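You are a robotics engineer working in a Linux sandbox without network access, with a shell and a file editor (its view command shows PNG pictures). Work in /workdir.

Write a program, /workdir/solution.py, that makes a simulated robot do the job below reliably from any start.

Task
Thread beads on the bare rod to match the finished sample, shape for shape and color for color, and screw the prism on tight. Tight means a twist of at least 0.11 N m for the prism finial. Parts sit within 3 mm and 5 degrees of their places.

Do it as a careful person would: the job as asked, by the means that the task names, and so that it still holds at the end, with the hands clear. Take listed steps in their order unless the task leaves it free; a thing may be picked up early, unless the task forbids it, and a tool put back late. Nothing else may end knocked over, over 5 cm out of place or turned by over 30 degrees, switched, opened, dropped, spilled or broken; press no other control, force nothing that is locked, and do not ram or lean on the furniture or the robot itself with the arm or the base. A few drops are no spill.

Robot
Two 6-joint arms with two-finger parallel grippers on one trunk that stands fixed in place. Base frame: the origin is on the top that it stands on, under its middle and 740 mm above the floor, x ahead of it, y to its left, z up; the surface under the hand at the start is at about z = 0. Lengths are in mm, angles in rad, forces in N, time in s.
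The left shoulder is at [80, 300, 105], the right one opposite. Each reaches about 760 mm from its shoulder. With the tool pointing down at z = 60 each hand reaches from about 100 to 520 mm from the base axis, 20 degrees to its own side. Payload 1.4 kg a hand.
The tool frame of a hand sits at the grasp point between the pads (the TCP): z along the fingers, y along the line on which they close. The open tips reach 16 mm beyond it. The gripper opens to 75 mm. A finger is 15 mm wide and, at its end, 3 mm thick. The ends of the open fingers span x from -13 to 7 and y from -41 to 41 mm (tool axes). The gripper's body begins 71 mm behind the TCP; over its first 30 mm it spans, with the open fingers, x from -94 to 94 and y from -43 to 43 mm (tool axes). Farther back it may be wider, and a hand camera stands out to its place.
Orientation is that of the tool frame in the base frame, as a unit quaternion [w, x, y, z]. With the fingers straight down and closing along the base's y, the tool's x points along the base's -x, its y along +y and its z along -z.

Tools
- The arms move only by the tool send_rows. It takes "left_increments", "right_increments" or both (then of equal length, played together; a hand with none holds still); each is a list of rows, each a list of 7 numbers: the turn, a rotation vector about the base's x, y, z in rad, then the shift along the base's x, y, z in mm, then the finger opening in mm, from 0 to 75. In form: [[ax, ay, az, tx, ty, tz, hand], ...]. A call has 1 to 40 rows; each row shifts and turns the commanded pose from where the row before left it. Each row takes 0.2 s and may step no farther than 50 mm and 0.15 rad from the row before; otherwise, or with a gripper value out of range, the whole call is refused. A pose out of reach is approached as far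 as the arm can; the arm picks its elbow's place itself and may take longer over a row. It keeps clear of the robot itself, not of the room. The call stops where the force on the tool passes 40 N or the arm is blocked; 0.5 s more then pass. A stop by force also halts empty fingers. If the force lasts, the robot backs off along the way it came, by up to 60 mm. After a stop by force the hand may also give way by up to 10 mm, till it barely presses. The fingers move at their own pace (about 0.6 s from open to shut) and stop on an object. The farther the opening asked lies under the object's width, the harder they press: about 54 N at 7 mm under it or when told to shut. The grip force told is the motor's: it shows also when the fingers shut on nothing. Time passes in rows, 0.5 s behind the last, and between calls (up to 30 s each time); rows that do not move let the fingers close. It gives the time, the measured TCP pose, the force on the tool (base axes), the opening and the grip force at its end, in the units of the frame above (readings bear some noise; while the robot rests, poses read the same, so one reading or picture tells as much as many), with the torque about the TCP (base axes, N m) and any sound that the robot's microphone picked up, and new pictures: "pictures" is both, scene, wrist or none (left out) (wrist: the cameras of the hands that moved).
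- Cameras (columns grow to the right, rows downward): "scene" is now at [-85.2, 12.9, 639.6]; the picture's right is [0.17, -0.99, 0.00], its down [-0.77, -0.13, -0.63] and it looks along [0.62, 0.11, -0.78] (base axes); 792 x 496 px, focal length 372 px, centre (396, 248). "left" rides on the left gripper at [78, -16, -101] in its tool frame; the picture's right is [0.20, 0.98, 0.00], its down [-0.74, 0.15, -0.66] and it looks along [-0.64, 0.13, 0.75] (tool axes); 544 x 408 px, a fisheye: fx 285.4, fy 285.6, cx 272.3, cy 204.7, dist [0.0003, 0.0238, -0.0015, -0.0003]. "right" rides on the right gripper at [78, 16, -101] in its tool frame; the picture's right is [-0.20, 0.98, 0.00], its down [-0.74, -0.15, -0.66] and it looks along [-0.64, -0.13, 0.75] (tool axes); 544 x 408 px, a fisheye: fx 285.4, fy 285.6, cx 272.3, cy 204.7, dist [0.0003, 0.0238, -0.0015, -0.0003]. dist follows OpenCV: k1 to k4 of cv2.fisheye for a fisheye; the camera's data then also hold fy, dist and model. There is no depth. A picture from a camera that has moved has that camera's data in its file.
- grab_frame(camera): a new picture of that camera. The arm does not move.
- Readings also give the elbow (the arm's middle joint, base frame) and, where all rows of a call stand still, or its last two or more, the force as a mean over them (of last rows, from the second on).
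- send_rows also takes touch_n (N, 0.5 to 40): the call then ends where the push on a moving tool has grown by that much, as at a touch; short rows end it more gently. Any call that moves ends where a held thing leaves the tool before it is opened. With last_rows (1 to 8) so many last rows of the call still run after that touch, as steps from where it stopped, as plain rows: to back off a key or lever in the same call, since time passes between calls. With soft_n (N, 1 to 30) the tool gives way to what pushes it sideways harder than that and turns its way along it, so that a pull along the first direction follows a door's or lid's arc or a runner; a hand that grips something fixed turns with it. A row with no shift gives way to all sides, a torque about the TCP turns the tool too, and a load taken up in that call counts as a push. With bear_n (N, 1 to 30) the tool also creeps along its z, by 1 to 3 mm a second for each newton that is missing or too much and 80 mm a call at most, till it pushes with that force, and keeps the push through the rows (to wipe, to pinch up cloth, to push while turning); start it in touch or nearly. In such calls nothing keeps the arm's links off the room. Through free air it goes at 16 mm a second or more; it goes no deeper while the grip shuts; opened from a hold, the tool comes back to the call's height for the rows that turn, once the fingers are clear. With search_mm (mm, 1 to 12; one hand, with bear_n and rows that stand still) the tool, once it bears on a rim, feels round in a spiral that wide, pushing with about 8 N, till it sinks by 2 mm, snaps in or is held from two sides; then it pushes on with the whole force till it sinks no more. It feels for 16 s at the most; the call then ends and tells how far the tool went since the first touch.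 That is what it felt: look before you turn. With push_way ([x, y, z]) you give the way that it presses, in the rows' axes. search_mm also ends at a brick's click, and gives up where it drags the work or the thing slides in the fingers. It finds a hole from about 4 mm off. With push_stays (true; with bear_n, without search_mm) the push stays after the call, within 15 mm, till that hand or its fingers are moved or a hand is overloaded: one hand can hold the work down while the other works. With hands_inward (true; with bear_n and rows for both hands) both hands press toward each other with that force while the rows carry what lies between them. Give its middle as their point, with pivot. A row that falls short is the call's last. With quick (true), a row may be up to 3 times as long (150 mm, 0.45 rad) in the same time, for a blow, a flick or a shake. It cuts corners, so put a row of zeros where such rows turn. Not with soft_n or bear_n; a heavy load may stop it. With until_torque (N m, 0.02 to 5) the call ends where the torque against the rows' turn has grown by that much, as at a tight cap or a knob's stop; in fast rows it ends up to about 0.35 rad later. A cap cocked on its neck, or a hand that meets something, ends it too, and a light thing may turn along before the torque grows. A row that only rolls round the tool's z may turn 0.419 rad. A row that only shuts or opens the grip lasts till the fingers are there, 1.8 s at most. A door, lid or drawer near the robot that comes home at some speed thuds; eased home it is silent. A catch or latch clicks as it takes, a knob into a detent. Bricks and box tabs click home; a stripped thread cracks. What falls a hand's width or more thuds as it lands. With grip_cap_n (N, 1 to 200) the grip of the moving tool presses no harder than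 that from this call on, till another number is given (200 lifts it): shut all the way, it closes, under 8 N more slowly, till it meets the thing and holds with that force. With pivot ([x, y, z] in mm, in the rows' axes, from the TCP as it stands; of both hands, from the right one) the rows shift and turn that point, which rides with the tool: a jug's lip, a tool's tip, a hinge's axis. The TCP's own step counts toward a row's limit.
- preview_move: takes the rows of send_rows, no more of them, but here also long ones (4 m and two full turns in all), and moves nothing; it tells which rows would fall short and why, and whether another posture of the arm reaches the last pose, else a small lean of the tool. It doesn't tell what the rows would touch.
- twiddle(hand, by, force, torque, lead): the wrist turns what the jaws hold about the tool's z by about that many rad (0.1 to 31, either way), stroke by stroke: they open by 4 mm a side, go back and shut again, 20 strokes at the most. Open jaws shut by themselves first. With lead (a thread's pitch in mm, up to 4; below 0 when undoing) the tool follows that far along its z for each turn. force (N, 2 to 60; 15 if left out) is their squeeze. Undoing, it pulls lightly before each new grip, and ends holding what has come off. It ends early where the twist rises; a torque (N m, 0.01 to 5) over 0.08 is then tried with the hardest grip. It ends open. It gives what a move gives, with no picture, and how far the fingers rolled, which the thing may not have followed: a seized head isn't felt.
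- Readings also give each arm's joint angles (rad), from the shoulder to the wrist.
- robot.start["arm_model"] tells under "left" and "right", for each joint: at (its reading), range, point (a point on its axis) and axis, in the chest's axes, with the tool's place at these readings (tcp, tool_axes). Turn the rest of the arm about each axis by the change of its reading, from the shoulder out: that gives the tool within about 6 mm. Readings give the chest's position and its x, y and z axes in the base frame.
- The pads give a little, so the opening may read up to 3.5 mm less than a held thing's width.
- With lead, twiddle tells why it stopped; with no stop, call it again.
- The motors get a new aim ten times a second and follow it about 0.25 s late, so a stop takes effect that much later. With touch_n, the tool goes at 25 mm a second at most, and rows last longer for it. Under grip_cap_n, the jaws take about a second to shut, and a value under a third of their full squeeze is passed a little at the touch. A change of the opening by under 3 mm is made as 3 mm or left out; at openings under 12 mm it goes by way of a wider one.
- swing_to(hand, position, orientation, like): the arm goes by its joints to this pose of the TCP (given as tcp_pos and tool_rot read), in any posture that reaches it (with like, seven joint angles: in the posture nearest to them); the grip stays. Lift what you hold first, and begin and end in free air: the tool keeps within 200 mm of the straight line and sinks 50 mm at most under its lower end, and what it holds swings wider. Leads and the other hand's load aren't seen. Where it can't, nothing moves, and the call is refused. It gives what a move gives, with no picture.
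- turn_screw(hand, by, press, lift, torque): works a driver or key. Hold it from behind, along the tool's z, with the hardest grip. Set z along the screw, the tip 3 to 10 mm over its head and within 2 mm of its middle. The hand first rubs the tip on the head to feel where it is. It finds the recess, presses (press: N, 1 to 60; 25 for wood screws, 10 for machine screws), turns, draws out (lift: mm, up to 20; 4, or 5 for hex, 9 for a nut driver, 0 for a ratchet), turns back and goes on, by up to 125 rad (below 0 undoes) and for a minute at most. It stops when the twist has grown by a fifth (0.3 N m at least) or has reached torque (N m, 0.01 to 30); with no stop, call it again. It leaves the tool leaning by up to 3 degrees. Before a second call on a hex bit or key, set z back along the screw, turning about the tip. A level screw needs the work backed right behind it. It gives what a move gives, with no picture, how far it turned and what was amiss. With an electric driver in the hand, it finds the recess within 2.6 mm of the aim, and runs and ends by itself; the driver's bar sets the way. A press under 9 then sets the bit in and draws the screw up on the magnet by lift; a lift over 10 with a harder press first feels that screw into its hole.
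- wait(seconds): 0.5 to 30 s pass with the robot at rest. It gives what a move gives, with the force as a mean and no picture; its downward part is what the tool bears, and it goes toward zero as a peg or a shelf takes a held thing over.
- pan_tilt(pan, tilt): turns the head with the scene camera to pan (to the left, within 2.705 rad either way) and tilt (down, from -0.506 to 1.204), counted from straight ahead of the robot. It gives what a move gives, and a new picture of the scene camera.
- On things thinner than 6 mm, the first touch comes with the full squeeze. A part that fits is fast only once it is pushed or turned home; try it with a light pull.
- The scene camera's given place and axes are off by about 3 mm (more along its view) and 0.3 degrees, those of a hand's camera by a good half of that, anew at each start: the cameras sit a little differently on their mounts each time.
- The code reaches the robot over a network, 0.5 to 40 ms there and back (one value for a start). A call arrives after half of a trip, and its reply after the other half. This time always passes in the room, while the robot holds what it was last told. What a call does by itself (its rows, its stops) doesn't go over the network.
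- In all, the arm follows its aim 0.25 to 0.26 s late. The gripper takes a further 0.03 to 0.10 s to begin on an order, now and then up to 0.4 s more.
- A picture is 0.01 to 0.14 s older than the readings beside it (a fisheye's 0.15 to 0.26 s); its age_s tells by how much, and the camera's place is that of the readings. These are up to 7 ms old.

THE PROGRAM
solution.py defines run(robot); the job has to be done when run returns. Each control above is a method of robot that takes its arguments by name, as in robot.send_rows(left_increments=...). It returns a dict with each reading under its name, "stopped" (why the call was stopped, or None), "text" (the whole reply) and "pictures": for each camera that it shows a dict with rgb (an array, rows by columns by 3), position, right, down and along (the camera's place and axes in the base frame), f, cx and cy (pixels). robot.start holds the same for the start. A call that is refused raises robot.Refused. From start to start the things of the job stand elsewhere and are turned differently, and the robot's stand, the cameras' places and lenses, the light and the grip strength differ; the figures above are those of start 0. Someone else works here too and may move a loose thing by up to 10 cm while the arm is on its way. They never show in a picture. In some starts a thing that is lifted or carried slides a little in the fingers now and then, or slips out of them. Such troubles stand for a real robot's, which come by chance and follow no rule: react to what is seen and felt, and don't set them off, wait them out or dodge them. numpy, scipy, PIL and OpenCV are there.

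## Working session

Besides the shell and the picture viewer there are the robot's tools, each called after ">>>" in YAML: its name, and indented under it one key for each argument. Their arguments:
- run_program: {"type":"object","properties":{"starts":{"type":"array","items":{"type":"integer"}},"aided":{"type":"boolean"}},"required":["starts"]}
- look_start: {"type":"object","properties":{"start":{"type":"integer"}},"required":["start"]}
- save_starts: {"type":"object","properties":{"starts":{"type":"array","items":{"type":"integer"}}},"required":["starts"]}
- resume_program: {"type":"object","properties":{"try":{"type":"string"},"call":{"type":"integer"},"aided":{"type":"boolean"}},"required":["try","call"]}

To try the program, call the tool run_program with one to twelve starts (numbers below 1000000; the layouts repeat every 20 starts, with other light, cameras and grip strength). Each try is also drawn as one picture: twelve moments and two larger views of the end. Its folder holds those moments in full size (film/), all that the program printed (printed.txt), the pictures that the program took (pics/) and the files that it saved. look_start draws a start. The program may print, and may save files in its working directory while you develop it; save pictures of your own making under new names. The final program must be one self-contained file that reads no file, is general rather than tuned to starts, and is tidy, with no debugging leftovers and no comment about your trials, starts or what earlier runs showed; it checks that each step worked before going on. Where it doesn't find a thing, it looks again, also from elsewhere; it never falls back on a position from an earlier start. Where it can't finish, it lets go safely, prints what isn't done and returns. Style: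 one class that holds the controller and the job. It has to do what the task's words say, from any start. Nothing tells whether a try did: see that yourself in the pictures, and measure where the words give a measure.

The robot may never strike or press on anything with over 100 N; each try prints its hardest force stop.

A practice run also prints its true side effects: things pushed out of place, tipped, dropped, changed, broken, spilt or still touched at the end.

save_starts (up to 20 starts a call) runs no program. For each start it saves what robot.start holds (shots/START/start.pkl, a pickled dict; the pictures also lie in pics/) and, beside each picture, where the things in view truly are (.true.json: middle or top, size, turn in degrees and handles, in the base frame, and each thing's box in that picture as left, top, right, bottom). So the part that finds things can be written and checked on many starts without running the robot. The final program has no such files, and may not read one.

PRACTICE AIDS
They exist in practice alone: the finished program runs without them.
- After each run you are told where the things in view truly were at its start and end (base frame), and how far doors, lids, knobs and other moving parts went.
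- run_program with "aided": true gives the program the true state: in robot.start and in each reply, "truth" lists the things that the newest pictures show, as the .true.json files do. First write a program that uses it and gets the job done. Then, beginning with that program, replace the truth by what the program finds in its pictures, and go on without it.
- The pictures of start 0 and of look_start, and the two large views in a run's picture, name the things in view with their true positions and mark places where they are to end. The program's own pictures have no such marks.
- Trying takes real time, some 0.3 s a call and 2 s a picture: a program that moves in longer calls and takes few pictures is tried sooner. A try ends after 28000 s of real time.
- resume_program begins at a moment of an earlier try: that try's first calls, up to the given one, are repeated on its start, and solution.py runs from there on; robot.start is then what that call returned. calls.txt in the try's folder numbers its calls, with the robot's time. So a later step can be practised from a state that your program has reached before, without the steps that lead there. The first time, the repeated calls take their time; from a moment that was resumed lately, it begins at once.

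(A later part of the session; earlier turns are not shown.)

```bash
cd /workdir && wc -l src/* dev/*.py && cat src/a_geometry.py src/b_outline.py
```

```text
   192 src/a_geometry.py
   151 src/b_outline.py
    98 src/c_paths.py
   194 src/d_finding.py
    72 src/e_calibration.py
   414 src/f_job.py
   278 src/g_handling.py
    33 dev/an2.py
    28 dev/an2b.py
    26 dev/an2c.py
    25 dev/an2d.py
     1 dev/cal.py
    20 dev/cam.py
     7 dev/drops.py
    20 dev/e1.py
    42 dev/e2.py
    29 dev/e3.py
    21 dev/e4.py
    25 dev/e5.py
    19 dev/e6.py
    15 dev/e7.py
    21 dev/e8.py
     7 dev/ed.py
    60 dev/exp2.py
    27 dev/exp_base.py
    19 dev/fake.py
    21 dev/fit0.py
    35 dev/hooks.py
    10 dev/hooks_base.py
    35 dev/kin.py
     8 dev/lg.py
    62 dev/load.py
    15 dev/mont.py
    95 dev/p1.py
    57 dev/z_dev.py
  2182 total
"""Threads beads on a bare rod to match a finished sample and screws the prism finial on tight.

Lengths are in mm, angles in rad. A thing's own z runs along its hole.
"""
from types import SimpleNamespace

import cv2
import numpy as np
from scipy.optimize import linear_sum_assignment
from scipy.spatial.transform import Rotation

# ---------------------------------------------------------------- geometry

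UP = np.array([0.0, 0.0, 1.0])
LEVEL = np.array([1.0, 1.0, 0.0])
DEG = np.pi / 180


def norm(v):
    return np.linalg.norm(v, axis=-1)


def unit(v):
    return v / (norm(v)[..., None] + 1e-12)


def wrap(angle, period=2 * np.pi):
    return (angle + period / 2) % period - period / 2


def bearing(v):
    return np.arctan2(v[..., 1], v[..., 0])


def apply(R, v):
    return (R @ np.asarray(v, float)[..., None])[..., 0]


def inverse(R):
    return np.swapaxes(R, -1, -2)


def turn(vector):
    vector = np.array(vector, float)
    return Rotation.from_rotvec(vector.reshape(-1, 3)).as_matrix().reshape(*vector.shape, 3)


def turn_vector(R):
    return Rotation.from_matrix(np.array(R).reshape(-1, 3, 3)).as_rotvec().reshape(R.shape[:-1])


def yawed(angle):
    return turn(np.multiply.outer(angle, UP))


def pitched(angle):
    return turn(np.multiply.outer(angle, [0, 1, 0]))


def attitude(heading, lean):
    """Tool axes with level jaws: lean 0 points down, a positive lean points out along the heading."""
    return yawed(heading) @ pitched(np.pi - lean)


def combinations(*values):
    return [grid.ravel() for grid in np.meshgrid(*values, indexing="ij")]


def interpolate(at, along, values):
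    return np.stack([np.interp(at, along, column) for column in values.T], -1)


# ---------------------------------------------------------------- the arms

AXES = np.eye(3)[[2, 1, 1, 1, 0, 2]]
LINKS = np.array([[20, 0, 105], [0, 0, 264], [-60, 0, 245], [0, 0, 74], [0, 0, 0], [44, 0, 166.3]])
READINGS = [0, 1, 3, 4, 5, 6]
UPRIGHT_READING = np.array([0, 0, 0, 0, np.pi / 2, 0])
BACKLASH = 0.00225

# What parts an arm's true pose from its readings: joint offsets (6), shift (3) and tilt (2) of its base,
# shift (3) and turn (3) of its camera on the mount, and sag under its own weight (7).
ERROR_MEAN = np.r_[np.zeros(17), 0.0005, 0.002, 0.005, 0.01, 0.003, 0.002, 0.001]
ERROR_SPREAD = np.r_[0.015, 0.02, 0.025, 0.05, 0.04, 0.09, 10, 5, 5, 0.008, 0.018, 2, 2, 2, 0.003, 0.003, 0.003,
                     0.0004, 0.0015, 0.002, 0.005, 0.002, 0.001, 0.002]
HEAD_ERROR_SPREAD = np.array([3, 3, 5, 0.005, 0.005, 0.005])


def picture_pose(picture):
    u, _, v = np.linalg.svd(np.array([picture["right"], picture["down"], picture["along"]], float).T)
    return np.array(picture["position"], float), u @ v


def tool_reading(reply, side):
    w, x, y, z = reply[side + "_tool_rot"]
    return np.array(reply[side + "_tcp_pos"], float), Rotation.from_quat([x, y, z, w]).as_matrix()


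def make_arm(start, side):
    model = start["arm_model"][side]
    mirror = np.sign(model["axis"][0][2])
    signs = np.array([mirror, 1, 1, 1, mirror, mirror])
    limits = np.sort(signs * (np.array(model["range"])[READINGS].T - UPRIGHT_READING), axis=0)
    p, R = tool_reading(start, side)
    eye, axes = picture_pose(start["pictures"][side])
    return SimpleNamespace(
        side=side, signs=signs, base=LEVEL * np.add(model["point"][0], start["chest position"]),
        low=np.maximum(limits[0] + 0.04, [-1.9, -1.0, 0.45, -2, -1.35, -3]),
        high=np.minimum(limits[1] - 0.04, [1.9, 2, 2.7, 2, 1.35, 3]),
        eye=R.T @ (eye - p), eye_axes=R.T @ axes, errors=ERROR_MEAN.copy(),
        parked=np.array([1.3 * np.sign(p[1]), -0.2, 1.4, 0.8, 0, 0]),
        q=np.zeros(6), play=0.0, aim=(p, R), opening=75.0, width=75.0, load=None)


def chain(arm, q):
    """The points of the joints and the TCP, the joints' axes and the tool's axes, as the robot reads them."""
    turns = turn(q[..., None] * AXES)
    R, points, axes = np.eye(3), [arm.base + 0 * q[..., :3]], []
    for i in range(6):
        R = R @ turns[..., i, :, :]
        axes.append(R @ AXES[i])
        points.append(points[-1] + R @ LINKS[i])
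    return np.stack(points, -2), np.stack(axes, -2), R


def sag(arm, q):
    points, axes, R = chain(arm, q)
    middles = np.concatenate([(points[..., 1:4, :] + points[..., 2:5, :]) / 2,
                              points[..., 6:, :] + (R @ [-44, 0, -113])[..., None, :]], -2)
    weights = np.array([13.7, 9.8, 4.5, 9.8]) * (np.arange(6)[:, None] <= [1, 2, 3, 5])
    torque = np.cross(weights @ middles - weights.sum(1)[:, None] * points[..., :6, :], axes)[..., 2] / 1000
    torque[..., 5] = np.cross(R[..., 0], axes[..., 5, :])[..., 2]
    e = arm.errors
    return torque * np.r_[0, e[17:21], e[23]] + np.tanh(torque / 0.1) * np.r_[0, 0, 0, e[21:23], 0]


def true_chain(arm, q, play=0.0):
    e = arm.errors
    points, _, R = chain(arm, q + e[:6] + sag(arm, q) + np.multiply.outer(play, np.eye(6)[0]))
    tilt = turn([e[9], e[10], 0])
    return (points - arm.base) @ tilt.T + arm.base + e[6:9], tilt @ R


def true_pose(arm, q, play=0.0):
    points, R = true_chain(arm, q, play)
    return points[..., 6, :], R


def eye_pose(arm, q, play=0.0):
    p, R = true_pose(arm, q, play)
    return p + R @ (arm.eye + arm.errors[11:14]), R @ turn(arm.errors[14:17]) @ arm.eye_axes


def ideal_joints(arm, p, R):
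    wrist = p - R @ LINKS[5] - arm.base
    swing = bearing(wrist)
    M = yawed(-swing) @ R
    pitch = np.arctan2(-M[..., 2, 2], M[..., 0, 2]) + np.pi / 2
    out = norm(wrist[..., :2]) - LINKS[0, 0] - LINKS[3, 2] * np.sin(pitch)
    up = wrist[..., 2] - LINKS[0, 2] - LINKS[3, 2] * np.cos(pitch)
    upper, fore = norm(LINKS[1:3])
    bend = np.arccos(np.clip((out ** 2 + up ** 2 - upper ** 2 - fore ** 2) / (2 * upper * fore), -1, 1))
    shoulder = np.arctan2(out, up) - np.arctan2(fore * np.sin(bend), upper + fore * np.cos(bend))
    elbow = bend - np.arctan2(LINKS[2, 0], LINKS[2, 2])
    return np.stack([swing, shoulder, elbow, pitch - shoulder - elbow, -np.arcsin(np.clip(M[..., 1, 2], -1, 1)),
                     np.arctan2(M[..., 1, 0], M[..., 1, 1])], -1)


def solve(arm, p, R):
    """The readings at which the tool truly has this pose."""
    ideal = ideal_joints(arm, p, R)
    q = ideal - arm.errors[:6]
    for _ in range(4):
        q = q + wrap(ideal - ideal_joints(arm, *true_pose(arm, q)))
    return q


def slack(arm, q):
    """How far the joints are from a limit, or the wrist from the first joint's axis; below 0 is out of reach."""
    pitch = np.cumsum(q[..., 1:4], -1)
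    wrist = np.sin(pitch) @ LINKS[1:4, 2] + np.cos(pitch) @ LINKS[1:4, 0]
    return np.minimum(np.minimum(q - arm.low, arm.high - q).min(-1), (wrist - 70) / 200)


def read_joints(arm, reply):
    """The joint readings, sharpened by the finer reading of the TCP."""
    q = arm.signs * (np.array(reply[arm.side + "_joint angles"])[READINGS] - UPRIGHT_READING)
    points, axes, _ = chain(arm, q)
    J = np.cross(axes, points[6] - points[:6])
    return q + J @ np.linalg.solve(J.T @ J + 250 ** 2 * np.eye(3), tool_reading(reply, arm.side)[0] - points[6])


# ---------------------------------------------------------------- the things and their outlines in pictures

def lathe(profile, sides=32):
    radius, z = np.array(profile, float).T
    return apply(yawed(np.arange(sides) * 2 * np.pi / sides)[:, None], np.c_[radius, 0 * z, z]).reshape(-1, 3)


def bead_shape(half, sides=32, tilts=(90,)):
    """A bead from half its profile; besides upright, it can rest with its hole at these tilts in degrees."""
    return SimpleNamespace(vertices=lathe(half + [(r, -z) for r, z in half], sides), sides=sides, tilts=np.r_[0, tilts] * DEG,
                           height=2 * half[-1][1], width=2 * half[0][0] * np.cos(np.pi / sides))


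SHAPES = {
    "flat": bead_shape([(17.6, 4.6), (16.5, 5.9), (13.4, 7)]),
    "round": bead_shape([(np.sqrt(15.55 ** 2 - z * z), z) for z in (0, 3, 5.8, 8.4, 10.7, 12.6, 14)], 32, range(33, 91)),
    "faceted": bead_shape([(16.15, 4.5), (8.7, 13)], 8, (51, 90)),
    "cube": bead_shape([(15.3, 9.7), (10, 11)], 4),
    "barrel": bead_shape([(12.15, 0), (11.8, 4.5), (10.85, 9), (9.4, 13)]),
}
HUES = {"amber": 27, "brass": 43, "green": 140, "blue": 221, "violet": 265, "pink": 342}
FOOT_HALF, FOOT_TOP, SEAT, ROD_TOP, SAMPLE_TOP, PRISM_HALF, PRISM_RADIUS = 55, 31, 36, 263.5, 316, 30, 17
FOOT_FACE = lathe([(FOOT_HALF * np.sqrt(2), 0)], 4) @ yawed(np.pi / 4)
NUT = lathe([(10.5, -30), (10.5, -26.5), (8.6, -15)])
NUT_MIDDLE = -22
LIT_RIM = lathe([(17.1, 5.2)])
GLASS = lathe([(8, -15), (16, -6), (16, 9), (0.5, 30)], 16)
FINGER_FACES = np.array([[0, -1, 0, 0], [0, 1, 0.25, 8.5], [1, 0, 0, 8.5], [0, 0, 1, 17], [0, 0, -1, 100],
                         [-0.66, 0, 0.75, 15], [-1, 0, 0, 75]])
OPPONENT = np.array([[1, 1, 1], [2, -1, -1], [0, np.sqrt(3), -np.sqrt(3)]], np.float32).T / 3


def make_view(picture):
    """A picture as lightness and two colour channels, rid of its colour cast, with its camera."""
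    rgb = cv2.GaussianBlur(np.asarray(picture["rgb"], np.float32), (0, 0), 0.7)
    pixels = rgb[::4, ::4].reshape(-1, 3)
    grey = pixels[(np.ptp(pixels, axis=1) < 0.25 * pixels.max(1)) & (pixels.min(1) > 35) & (pixels.max(1) < 240)]
    cast = np.median(grey / grey.mean(1, keepdims=True), axis=0) if len(grey) else 1
    p, R = picture_pose(picture)
    angles = np.linspace(0, np.pi, 1000)
    radii = angles * np.polyval([*picture["dist"][::-1], 1], np.minimum(angles, 1.4) ** 2) if "dist" in picture else None
    return SimpleNamespace(image=(rgb / cast) @ OPPONENT, p=p, R=R, angles=angles, radii=radii, jaws=[],
                           f=np.array([picture["f"], picture.get("fy", picture["f"])]),
                           centre=np.array([picture["cx"], picture["cy"]]))


def project(view, points):
    local = ((points - view.p)[..., None, :] @ view.R)[..., 0, :]
    if view.radii is None:
        return local[..., :2] / np.maximum(local[..., 2:], 1) * view.f + view.centre
    radius = np.interp(np.arctan2(norm(local[..., :2]), local[..., 2]), view.angles, view.radii)
    return unit(local[..., :2]) * radius[..., None] * view.f + view.centre


def ray(view, pixel):
    flat = (pixel - view.centre) / view.f
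    angle = np.arctan(norm(flat)) if view.radii is None else np.interp(norm(flat), view.radii, view.angles)
    return view.R @ np.r_[unit(flat) * np.sin(angle), np.cos(angle)]


def in_frame(view, points, border=8):
    pixels = project(view, points)
    return ((pixels > border) & (pixels < np.array(view.image.shape[1::-1]) - border)).all(-1)


def sample(view, pixels):
    grid = np.float32(pixels).reshape(-1, pixels.shape[-2], 2)
    return cv2.remap(view.image, grid, None, cv2.INTER_LINEAR, borderMode=cv2.BORDER_REPLICATE).reshape(
        *pixels.shape[:-1], 3)


def outline(view, vertices, count=64):
    """Points on the edge that a convex body shows to the camera, their pixels and the outward normals there."""
    pixels = project(view, vertices)
    ring = cv2.convexHull(np.float32(pixels), returnPoints=False)[:, 0]
    ring = np.r_[ring, ring[0]]
    along = np.r_[0, np.cumsum(norm(np.diff(pixels[ring], axis=0)))]
    points = interpolate((np.arange(count) + [[0.5], [0.51]]) * along[-1] / count, along, vertices[ring])
    here, ahead = project(view, points)
    return points[0], here, unit(ahead - here) @ [[0, -1], [1, 0]]


def behind_fingers(view, points):
    covered = np.zeros(len(points), bool)
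    for p, R in view.jaws:
        near, far = (((x - p) @ R) @ FINGER_FACES[:, :3].T - FINGER_FACES[:, 3] for x in (points, view.p))
        crossing = near / (near - far + 1e-9)
        covered |= (np.where(near > 0, np.where(far > 0, 1, crossing), 0).max(1)
                    < np.where(far > 0, np.where(near > 0, 0, crossing), 1).min(1))
    return covered


def contrast(view, colour, pixels, normals):
    """How much these pixels look like the edge of a thing of this colour."""
    step = sample(view, pixels - normals) - sample(view, pixels + normals)
    if colour in HUES:
        return step @ np.float32([0, np.cos(HUES[colour] * DEG), np.sin(HUES[colour] * DEG)])
    return {"white": step[..., 0], "black": -step[..., 0]}.get(colour, norm(step))


def best_shift(view, traces, reach):
    steps = np.arange(-np.ceil(reach), np.ceil(reach) + 1)
    shifts = np.stack(combinations(steps, steps), -1)
    strength = sum(np.log1p(np.maximum(contrast(view, colour, pixels + shifts[:, None], normals), 0) / 3).sum(1)
                   for colour, _, pixels, normals in traces)
    return shifts[np.argmax(strength * (1 - 0.05 * (norm(shifts) / (reach + 1)) ** 2))]


def find_edges(view, colour, pixels, normals):
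    """For each pixel: how far along its normal the nearest edge lies, and how much to trust that."""
    offsets = np.arange(-3, 3.1, 0.5)
    profile = contrast(view, colour, pixels[:, None] + offsets[:, None] * normals[:, None], normals[:, None])
    peak = np.clip(np.argmax(profile * np.exp(-offsets ** 2 / 18), axis=1), 2, len(offsets) - 3)
    before, top, after = (profile[np.arange(len(peak)), peak + k] for k in (-2, 0, 2))
    between = np.clip((after - before) / np.maximum(2 * (2 * top - before - after), 1e-3), -1, 1)
    return offsets[peak] + between, np.clip((top - 1.5) / max(3, 0.4 * np.median(top)), 0, 1)


def fit(views, parts, p, R, spread, reach=0.0, span=np.inf):
    """Moves a body of convex (vertices, colour) parts till its outline lies on the edges in the views.

    spread is the doubt in its shift and turn, reach how far off it is sought, and span how far from its middle
    the outline counts. The result's match runs from 0 to 1; its score tells like shapes apart.
    """
    change, spread = np.zeros(7), np.r_[spread, 0.4] + 1e-4
    for stage in range(0 if reach else 1, 6):
        at, axes, rows = p + change[:3], turn(change[3:6]) @ R, []
        for view in views:
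            traces = []
            for vertices, colour in parts:
                trace = outline(view, at + vertices @ axes.T)
                kept = ~behind_fingers(view, trace[0]) & (np.abs((trace[0] - at) @ axes[:, 2]) < span)
                traces.append((colour, *(x[kept | (kept.sum() < 8)] for x in trace)))
            shift = None if stage else best_shift(view, traces, min(40, reach * view.f[0] / norm(at - view.p)))
            for colour, points, pixels, normals in traces:
                if stage:
                    miss, trust = find_edges(view, colour, pixels + change[6] * normals, normals)
                else:
                    miss, trust = normals @ shift, np.ones(len(normals))
                slope = ((project(view, points + 0.1 * np.eye(3)[:, None]) - pixels) * normals).sum(-1).T / 0.1
                rows.append(np.c_[slope, np.cross(points - at, slope), np.ones(len(miss)), miss, trust])
        rows = np.vstack(rows)
        J, miss, trust = rows[:, :7], rows[:, 7], rows[:, 8]
        weight = 2 * trust / (1 + (miss / (np.inf, 2, 1, 0.6, 0.6, 0.6)[stage]) ** 2)
        step = np.linalg.solve(J.T * weight @ J + np.diag(spread ** -2), J.T @ (weight * miss) - change / spread ** 2)
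        change, miss = change + step, miss - J @ step
    return SimpleNamespace(p=p + change[:3], R=turn(change[3:6]) @ R,
                           match=np.mean(trust * np.exp(-miss ** 2)) * np.exp(-(change[6] / 1.5) ** 4),
                           score=np.mean(trust / (1 + (miss / 0.4) ** 2)) - 0.1 * change[6] ** 2, swell=change[6])
```

```bash
cd /workdir && cat src/c_paths.py src/d_finding.py
```

```text
# ---------------------------------------------------------------- keeping clear of things

FINGER_BALLS = np.array([[2, 1.5, 10, 5.5], [1, 2.5, 0, 7], [-10, 2.5, -2, 7], [-2, 5, -18, 11], [-23, 5, -18, 11],
                         [-8, 9, -46, 18], [-48, 9, -46, 22]])
HAND_BALLS = np.array([[-19, 22, -86, 30], [-19, -22, -86, 30], [-67, 22, -86, 30], [-67, -22, -86, 30],
                       [-44, 0, -125, 36], [10, 0, -125, 18], [50, 0, -118, 18], [86, 0, -110, 20]])
LINK_BALLS = np.array([[0.3, 48], [1, 55], [1.25, 45], [1.5, 45], [1.75, 50], [2, 68], [2.25, 62], [2.5, 52],
                       [2.75, 45], [3, 48], [4, 66]])
JOINT_LEVERS = np.array([400, 450, 350, 220, 170, 130])
MARGIN = 22


def block(p, top, radius=0.0, yaw=0.0, half=(0.0, 0.0)):
    """An obstacle: an upright box with rounded sides that stands on the table."""
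    return [p[0], p[1], yaw, *half, radius, top]


def block_gaps(points, blocks):
    x, y, yaw, half_x, half_y, radius, top = np.float32(blocks).reshape(-1, 7).T
    points = np.float32(points)
    dx, dy, over = points[..., :1] - x, points[..., 1:2] - y, points[..., 2:3] - top
    side = np.sqrt(np.maximum(np.abs(dx * np.cos(yaw) + dy * np.sin(yaw)) - half_x, 0) ** 2
                   + np.maximum(np.abs(dy * np.cos(yaw) - dx * np.sin(yaw)) - half_y, 0) ** 2) - radius
    return np.sqrt((np.maximum(side, 0) ** 2 + np.maximum(over, 0) ** 2).min(-1, initial=1e6))


def ball_gaps(balls, others):
    square = (balls[..., :3] ** 2).sum(-1)[..., None] + (others[..., :3] ** 2).sum(-1)[..., None, :]
    square = np.maximum(square - 2 * balls[..., :3] @ inverse(others[..., :3]), 0)
    return (np.sqrt(square) - others[..., None, :, 3]).min(-1, initial=1e3) - balls[..., 3]


def arm_balls(arm, q, width):
    """Balls (x, y, z, radius) that cover the arm: links, hand, camera, fingers, and last what it holds."""
    points, R = true_chain(arm, q)
    finger = FINGER_BALLS + [0, width / 2, 0, 0]
    hand = HAND_BALLS + np.outer(HAND_BALLS[:, 0] > 30, [0, arm.eye[1], 0, 0])
    load = [] if arm.load is None else [[*arm.load.p, arm.load.size]]
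    tool = np.vstack([hand, finger, finger * [1, -1, 1, 1], *load])
    links = np.maximum(1 - np.abs(LINK_BALLS[:, :1] - np.arange(7)), 0) @ points
    centres = np.concatenate([links, points[..., 6:, :] + tool[:, :3] @ inverse(R)], -2)
    return np.concatenate([centres, 0 * centres[..., :1] + np.r_[LINK_BALLS[:, 1], tool[:, 3]][:, None]], -1)


def clearance(arm, q, room, width=None, tips_down=False):
    """The least gap between the arm and the table, the room's blocks, the other arm and itself."""
    balls = arm_balls(arm, q, arm.width if width is None else width)
    moving, hand = balls[..., 2:, :], balls[..., len(LINK_BALLS):, :]
    above = balls[..., 2:len(LINK_BALLS) + len(HAND_BALLS) if tips_down else None, :]
    return np.min([(block_gaps(moving, room.blocks) - moving[..., 3]).min(-1), (above[..., 2] - above[..., 3]).min(-1),
                   ball_gaps(moving, room.balls).min(-1) - 8, ball_gaps(hand, balls[..., :6, :]).min(-1)], axis=0)


def joint_line(start, goal, step=12):
    return np.linspace(start, goal, 2 + int(norm((goal - start) * JOINT_LEVERS) / step))


def find_path(arm, goal, room, random):
    """Postures from the present one to the goal with free, straight lines between them; None if none are found."""
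    ends = np.array([arm.q, goal])
    end_gaps, least_slack = clearance(arm, ends, room), min(0, *slack(arm, ends)) - 0.05

    def advance(a, b):
        q = joint_line(a, b)
        needed = np.minimum(MARGIN, (end_gaps - 3 + 0.12 * norm((q[:, None] - ends) * JOINT_LEVERS)).min(1))
        free = (clearance(arm, q, room) >= needed) & (slack(arm, q) > least_slack)
        return b if free.all() else q[max(0, np.argmin(free) - 2)]

    def grow(tree, target):
        branch = tree[np.argmin(norm(([branch[-1] for branch in tree] - target) * JOINT_LEVERS))]
        tree.append(branch + [advance(branch[-1], target)])
        return tree[-1][-1]

    trees = [[[arm.q]], [[goal]]]
    for attempt in range(800):
        target = ends.T @ random.dirichlet([0.5, 0.5]) + min(1, attempt / 20) * random.normal([0, -0.3, -0.2, -0.3, 0, 0], 0.5)
        reached = grow(trees[attempt % 2], target if attempt else goal)
        if grow(trees[1 - attempt % 2], reached) is reached:
            break
    else:
        return None
    corners = trees[0][-1] + trees[1][-1][::-1]
    path, rest = [arm.q], [q for a, b in zip(corners, corners[1:]) for q in joint_line(a, b, 100)[1:]]
    while rest:
        far = next((i for i in range(len(rest))[::-1] if advance(path[-1], rest[i]) is rest[i]), 0)
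        path, rest = path + [rest[far]], rest[far + 1:]
    return path


def hidden(eyes, points, room, short=25):
    """Whether something in the room stands between eye and point, the last stretch before the point aside."""
    way = eyes - points
    steps = np.linspace(short, np.maximum(norm(way) - 35, short), 70, axis=-1)
    line = points[..., None, :] + steps[..., None] * unit(way)[..., None, :]
    line = np.concatenate([line, 0 * line[..., :1]], -1)
    return ((block_gaps(line, room.blocks) < 2) | (ball_gaps(line, room.balls) < 0)).any(-1)


# ---------------------------------------------------------------- finding things

WORK_LOW, WORK_HIGH = np.array([-60, -600]), np.array([700, 600])
CLUTTER_TOP = 85
HOLE_POSES = (yawed(np.arange(0, 360, 3) * DEG) @ pitched(np.arange(0, 91, 3) * DEG)[:, None]).reshape(-1, 3, 3)


def table_grid(step, z):
    x, y = np.meshgrid(*(np.arange(a, b, step) for a, b in zip(WORK_LOW, WORK_HIGH)), indexing="ij")
    return np.stack([x, y, 0 * x + z], -1).astype(float)


CELLS = table_grid(5, 0)


def mat_lightness(view):
    grid = table_grid(10, 0)
    seen = in_frame(view, grid)
    return np.median(sample(view, project(view, grid))[seen][:, 0]) if seen.any() else 100.0


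def peaks(values, threshold, apart, count):
    values = np.float32(values)
    rows, columns = np.nonzero((values > threshold) & (values >= cv2.dilate(values, np.ones((apart, apart)))))
    return [(rows[i], columns[i]) for i in np.argsort(-values[rows, columns])[:count]]


def colour_masks(values):
    strength = norm(values[..., 1:])
    saturation = (strength > 7) * strength / (values[..., 0] + 1)
    off = np.abs(wrap(bearing(values[..., 1:])[..., None] - DEG * np.float32(list(HUES.values()))))
    return {colour: (saturation > (0.12 if colour == "pink" else 0.18)) & (off.argmin(-1) == i) & (off[..., i] < 25 * DEG)
            for i, colour in enumerate(HUES)}


def colour_blobs(view, known=()):
    """Colour, line of sight and angular width of each compact patch of a bead's or the nut's colour."""
    masks = colour_masks(view.image)
    brass = masks.pop("brass")
    masks["amber"] |= brass
    for colour, mask in masks.items():
        mask = np.uint8(mask)
        for thing in known:
            if thing.colour == colour and view.key in thing.fits:
                edge = outline(view, thing.p + SHAPES[thing.shape].vertices @ thing.R.T)[1]
                cv2.fillConvexPoly(mask, np.int32(np.round(edge)), 0)
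        count, labels, stats, centres = cv2.connectedComponentsWithStats(
            cv2.morphologyEx(mask, cv2.MORPH_OPEN, np.ones((5, 5))))
        for i in range(1, count):
            width, height, area = stats[i, 2:]
            if area > 0.3 * max(width, height) ** 2:
                nut = colour == "amber" and brass[labels == i].mean() > 0.6
                yield "brass" if nut else colour, ray(view, centres[i]), 2 * np.sqrt(area / np.pi) / view.f[0]


def landing(view, way, z):
    return view.p + way * (z - view.p[2]) / min(way[2], -1e-3)


def disc_spots(view):
    """Places on the table that are lighter or darker all round than their surroundings, as flat beads are."""
    grid = table_grid(2, 9)
    light = np.log(5 + sample(view, project(view, grid))[..., 0])
    core, inner, outer = (np.array([np.roll(light, np.round(way * r / 2).astype(int), (0, 1))
                                    for way in yawed(np.arange(16) * np.pi / 8)[:, :2, 0]]) for r in (6, 14, 28))
    for colour, full in (("white", 0.3), ("black", -0.15)):
        score = np.clip(np.r_[core - outer, inner - outer] / full, -1, 1).mean(0) * in_frame(view, grid)
        for cell in peaks(cv2.blur(score, (5, 5)), 0.5, 21, 6):
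            yield colour, grid[cell]


def hole_depths(view, p, length):
    """For each way that the hole of a bead at p may run: how much darker than its rim the hole's mouth shows."""
    axes = HOLE_POSES[:, :, 2]
    facing = axes @ unit(view.p - p)
    mouths = p + np.sign(facing)[:, None] * axes * length / 2
    rings = mouths[:, None] + lathe([(1.5, 0), (5, 0)], 10) @ inverse(HOLE_POSES)
    light = np.log(5 + sample(view, project(view, rings))[..., 0])
    return np.minimum(np.percentile(light[:, 1::2], 15, axis=1) - light[:, ::2].mean(1), 1) * (np.abs(facing) > 0.35)


def shapes_of(colour):
    return list(SHAPES) if colour in HUES else ["flat"]


def rest_poses(shape, axis):
    """The poses in which a bead can rest with its hole near this axis."""
    model, tilt = SHAPES[shape], np.arccos(abs(axis[2]))
    tilt = model.tilts[np.argmin(np.abs(model.tilts - tilt))]
    if tilt == 0:
        return yawed(np.arange(0, 2 * np.pi / model.sides, 0.27))
    return (yawed(bearing(axis)) @ pitched(tilt) @ yawed(np.pi / model.sides))[None]


def fit_loose_bead(view, colour, base, shape, axes, reach):
    """The best fit of a bead that rests on a point with its hole along one of these axes."""
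    fits = []
    for R in np.vstack([rest_poses(shape, axis) for axis in axes]):
        vertices, upright = SHAPES[shape].vertices, R[2, 2] > 0.99
        part = (vertices, colour) if colour != "white" else (LIT_RIM, colour) if upright else (vertices, None)
        doubt = 0.3 if upright else 0.02 if shape == "round" else 0.12
        fits.append(fit([view], [part], base + (vertices @ R[2]).max() * UP, R, [3, 3, 3, 0, 0, doubt], reach))
    return max(fits, key=lambda found: found.score)


def fit_threaded_bead(view, colour, base, shape, reach=3):
    """The best fit of a bead that sits on a rod, judged by its flanks alone."""
    model = SHAPES[shape]
    return max((fit([view], [(model.vertices, colour)], base + model.height / 2 * UP, R, [3, 3, 3, 0, 0, 0.3], reach,
                    model.height / 2 - 0.3) for R in rest_poses(shape, UP)), key=lambda found: found.score)


def fit_prism(view, nut, reach):
    """The best fit of a lying prism whose nut is near a place."""
    return max((fit([view], [(NUT, "brass"), (GLASS, None)], nut - NUT_MIDDLE * axes[:, 2], axes, [3, 3, 3, 0, 0, 0.2], reach)
                for axes in yawed(np.arange(0, 360, 15) * DEG) @ pitched(np.pi / 2)), key=lambda found: found.match)


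def rod_part(length):
    return lathe([(2.5, -length), (2.5, -1.2), (1.4, 0)], 16), "brass"


def find_feet(view):
    """The marble feet in a picture, each with whether it carries a bare rod or beads."""
    grid = table_grid(4, FOOT_TOP)
    marble = np.float32((sample(view, project(view, grid))[..., 0] > 1.25 * mat_lightness(view)) & in_frame(view, grid))
    cover = 1.7 * cv2.blur(marble, (23, 23)) - 1.4 * cv2.blur(marble, (45, 45))
    feet = []
    for cell in peaks(cv2.blur(cover, (5, 5)), 0.3, 21, 10):
        foot = max((fit([view], [(FOOT_FACE, "white")], grid[cell], yawed(yaw), [20, 20, 0, 0, 0, 0.3], 22)
                    for yaw in np.arange(0, 90, 10) * DEG), key=lambda found: found.match)
        column = np.linspace(foot.p, foot.p * LEVEL + ROD_TOP * UP, 100)
        foot.bare = fit([view], [rod_part(220)], column[-1], foot.R, [3, 3, 0, 0.02, 0.02, 0], 6).match > 0.4
        foot.beaded = sum(mask.mean() > 0.04 for mask in colour_masks(sample(view, project(view, column))).values()) > 2
        if foot.match > 0.5:
            feet.append(foot)
    return sorted(feet, key=lambda foot: -foot.match)


def mark_clutter(view, room, occupied):
    """Marks the table's cells on which something unknown shows; those behind the arms stay as they were."""
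    values = sample(view, project(view, CELLS))
    light = values[..., 0] / (1.0 + cv2.medianBlur(np.uint8(np.minimum(values[..., 0], 255)), 45))
    odd = (light < 0.6) | (light > 1.3) | (norm(values[..., 1:]) > 4 + 0.05 * values[..., 0])
    odd &= (cv2.blur(np.float32(odd), (3, 3)) > 0.4) & (CELLS[..., 0] > 72)
    known = SimpleNamespace(blocks=np.add(room.blocks, [0, 0, 0, 0, 0, 14, 10]), balls=room.balls[:0])
    arms = SimpleNamespace(blocks=[], balls=room.balls + [0, 0, 0, 20])
    odd[odd] = ~hidden(view.p, CELLS[odd], known, 0)
    changed = (odd != occupied) & in_frame(view, CELLS)
    occupied[changed] ^= ~hidden(view.p, CELLS[changed], arms, 0)


def clutter_blocks(occupied):
    cells = CELLS[occupied][:, :2]
    tiles, blocks = cells // 60 @ [1, 100], []
    for tile in np.unique(tiles):
        if (tiles == tile).sum() > 3:
            centre, size, angle = cv2.minAreaRect(np.float32(cells[tiles == tile]))
            blocks.append(block(centre, CLUTTER_TOP, 4, angle * DEG, np.array(size) / 2))
    return blocks


def colour_at(views, p):
    """The colour of the bead that sits at p on a rod, seen from the side."""
    votes, lights = dict.fromkeys(HUES, 0.0), []
    for view in views:
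        front = p + 11 * unit((view.p - p) * LEVEL) @ yawed(np.linspace(-0.7, 0.7, 9))
        values = sample(view, project(view, front + np.multiply.outer([[-1], [0], [1]], UP)))
        lights.append(np.median(values[..., 0]) / mat_lightness(view))
        for colour, mask in colour_masks(values).items():
            votes[colour] += mask.mean() / len(views)
    colour = max(votes, key=votes.get)
    return colour if votes[colour] > 0.35 else "white" if np.mean(lights) > 0.85 else "black"


def read_stack(views, p):
    """The beads on a rod from the bottom up: their colours and how well each shape fits."""
    beads, z = [], SEAT
    while z < ROD_TOP - 16:
        def facing(point):
            clear = [view for view in views if in_frame(view, point, 20) and not behind_fingers(view, point[None])[0]]
            return sorted(clear or views, key=lambda view: abs(unit(view.p - point)[2]))[:2]

        lowest = p * LEVEL + (z + 7.5) * UP
        colour = colour_at(facing(lowest), lowest)
        if colour == "brass":
            break
        scores = {shape: np.mean([fit_threaded_bead(view, cue, p * LEVEL + z * UP, shape).score
                                  for view in facing(lowest) for cue in (colour, None)]) for shape in shapes_of(colour)}
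        beads.append(SimpleNamespace(colour=colour, scores=scores, shape=max(scores, key=scores.get)))
        z += SHAPES[beads[-1].shape].height
    return beads
```

```bash
cd /workdir && cat src/e_calibration.py
```

```text
# ---------------------------------------------------------------- calibration

def camera_pose(camera, state):
    """The true pose of a hand camera for its joint readings and play, or of the scene camera for its given pose."""
    if camera.side == "scene":
        R = turn(state[..., 3:])
        return state[..., :3] + R @ camera.errors[:3], R @ turn(camera.errors[3:])
    return eye_pose(camera, state[..., :6], state[..., 6])


def align(view, things):
    """Turns a roughly known view so that the coloured beads in it fall on the known ones; tells whether they do."""
    pairs = [(way, unit(thing.p - view.p)) for colour, way, width in colour_blobs(view) for thing in things
             if thing.colour == colour and 15 < width * norm(thing.p - view.p) < 45
             and norm(way - unit(thing.p - view.p)) < 0.35]
    if len(pairs) < 3:
        return False
    seen, known = np.swapaxes(pairs, 0, 1)
    first, second = np.triu_indices(len(pairs), 1)

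    def frames(ways):
        middle, across = unit(ways[first] + ways[second]), unit(ways[first] - ways[second])
        return np.stack([middle, across, np.cross(middle, across)], -1)

    turns = frames(known) @ inverse(frames(seen))
    agree = np.exp(-(norm(seen @ inverse(turns) - known) / 0.04) ** 2)
    best = np.argmax(agree.sum(1) + 5 * np.trace(turns, axis1=1, axis2=2))
    if agree[best].sum() < 2.4:
        return False
    view.R = Rotation.align_vectors(known, seen, agree[best])[0].as_matrix() @ view.R
    return True


def calibrate(cameras, things, rounds=4):
    """Adjusts the errors of both arms and the scene camera, and the things' places, to all that was sighted."""
    things = [thing for thing in things if thing.sights]
    edges = np.cumsum([0] + [len(camera.errors) for camera in cameras])
    places = np.reshape([thing.p for thing in things], (-1, 3))
    mean = np.r_[ERROR_MEAN, ERROR_MEAN, np.zeros(6), places[:, :2].ravel()]
    spread = np.r_[ERROR_SPREAD, ERROR_SPREAD, HEAD_ERROR_SPREAD, np.full(2 * len(things), 30)]
    x = np.concatenate([camera.errors for camera in cameras] + [places[:, :2].ravel()])
    groups = [[(i, s.state, s.way, s.offset, s.doubt) for i, thing in enumerate(things) for s in thing.sights.values()
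               if s.side == camera.side] for camera in cameras]
    groups = {k: [np.array(column) for column in zip(*group)] for k, group in enumerate(groups) if group}

    def misses(k, values):
        index, states, ways, offsets, doubts = groups[k]
        cameras[k].errors = values[edges[k]:edges[k + 1]]
        places[:, :2] = values[edges[-1]:].reshape(-1, 2)
        p, R = camera_pose(cameras[k], states)
        return (apply(inverse(R), unit(places[index] + offsets - p)) - ways) / doubts[:, None]

    for left in range(rounds)[::-1]:
        normal, pull = np.eye(len(x)), (mean - x) / spread
        for k, (index, *_) in groups.items():
            miss, J = misses(k, x), np.zeros((len(index), 3, len(x)))
            for j in range(edges[k], edges[k + 1]):
                J[..., j] = (misses(k, x + 1e-4 * spread * (np.arange(len(x)) == j)) - miss) / 1e-4
            for axis in (0, 1):
                nudge = np.r_[np.zeros(edges[-1]), np.tile(np.eye(2)[axis], len(things))]
                J[np.arange(len(index)), :, edges[-1] + 2 * index + axis] = (misses(k, x + 1e-4 * spread * nudge) - miss) / 1e-4
            weight = np.repeat(1 / (1 + (norm(miss) / 2 ** max(1, left)) ** 2), 3)
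            J = J.reshape(-1, len(x))
            normal += J.T * weight @ J
            pull -= J.T @ (weight * miss.ravel())
        x = x + spread * np.linalg.solve(normal, pull)
    for k in groups:
        misses(k, x)
    for thing, p in zip(things, places):
        thing.p = p
```

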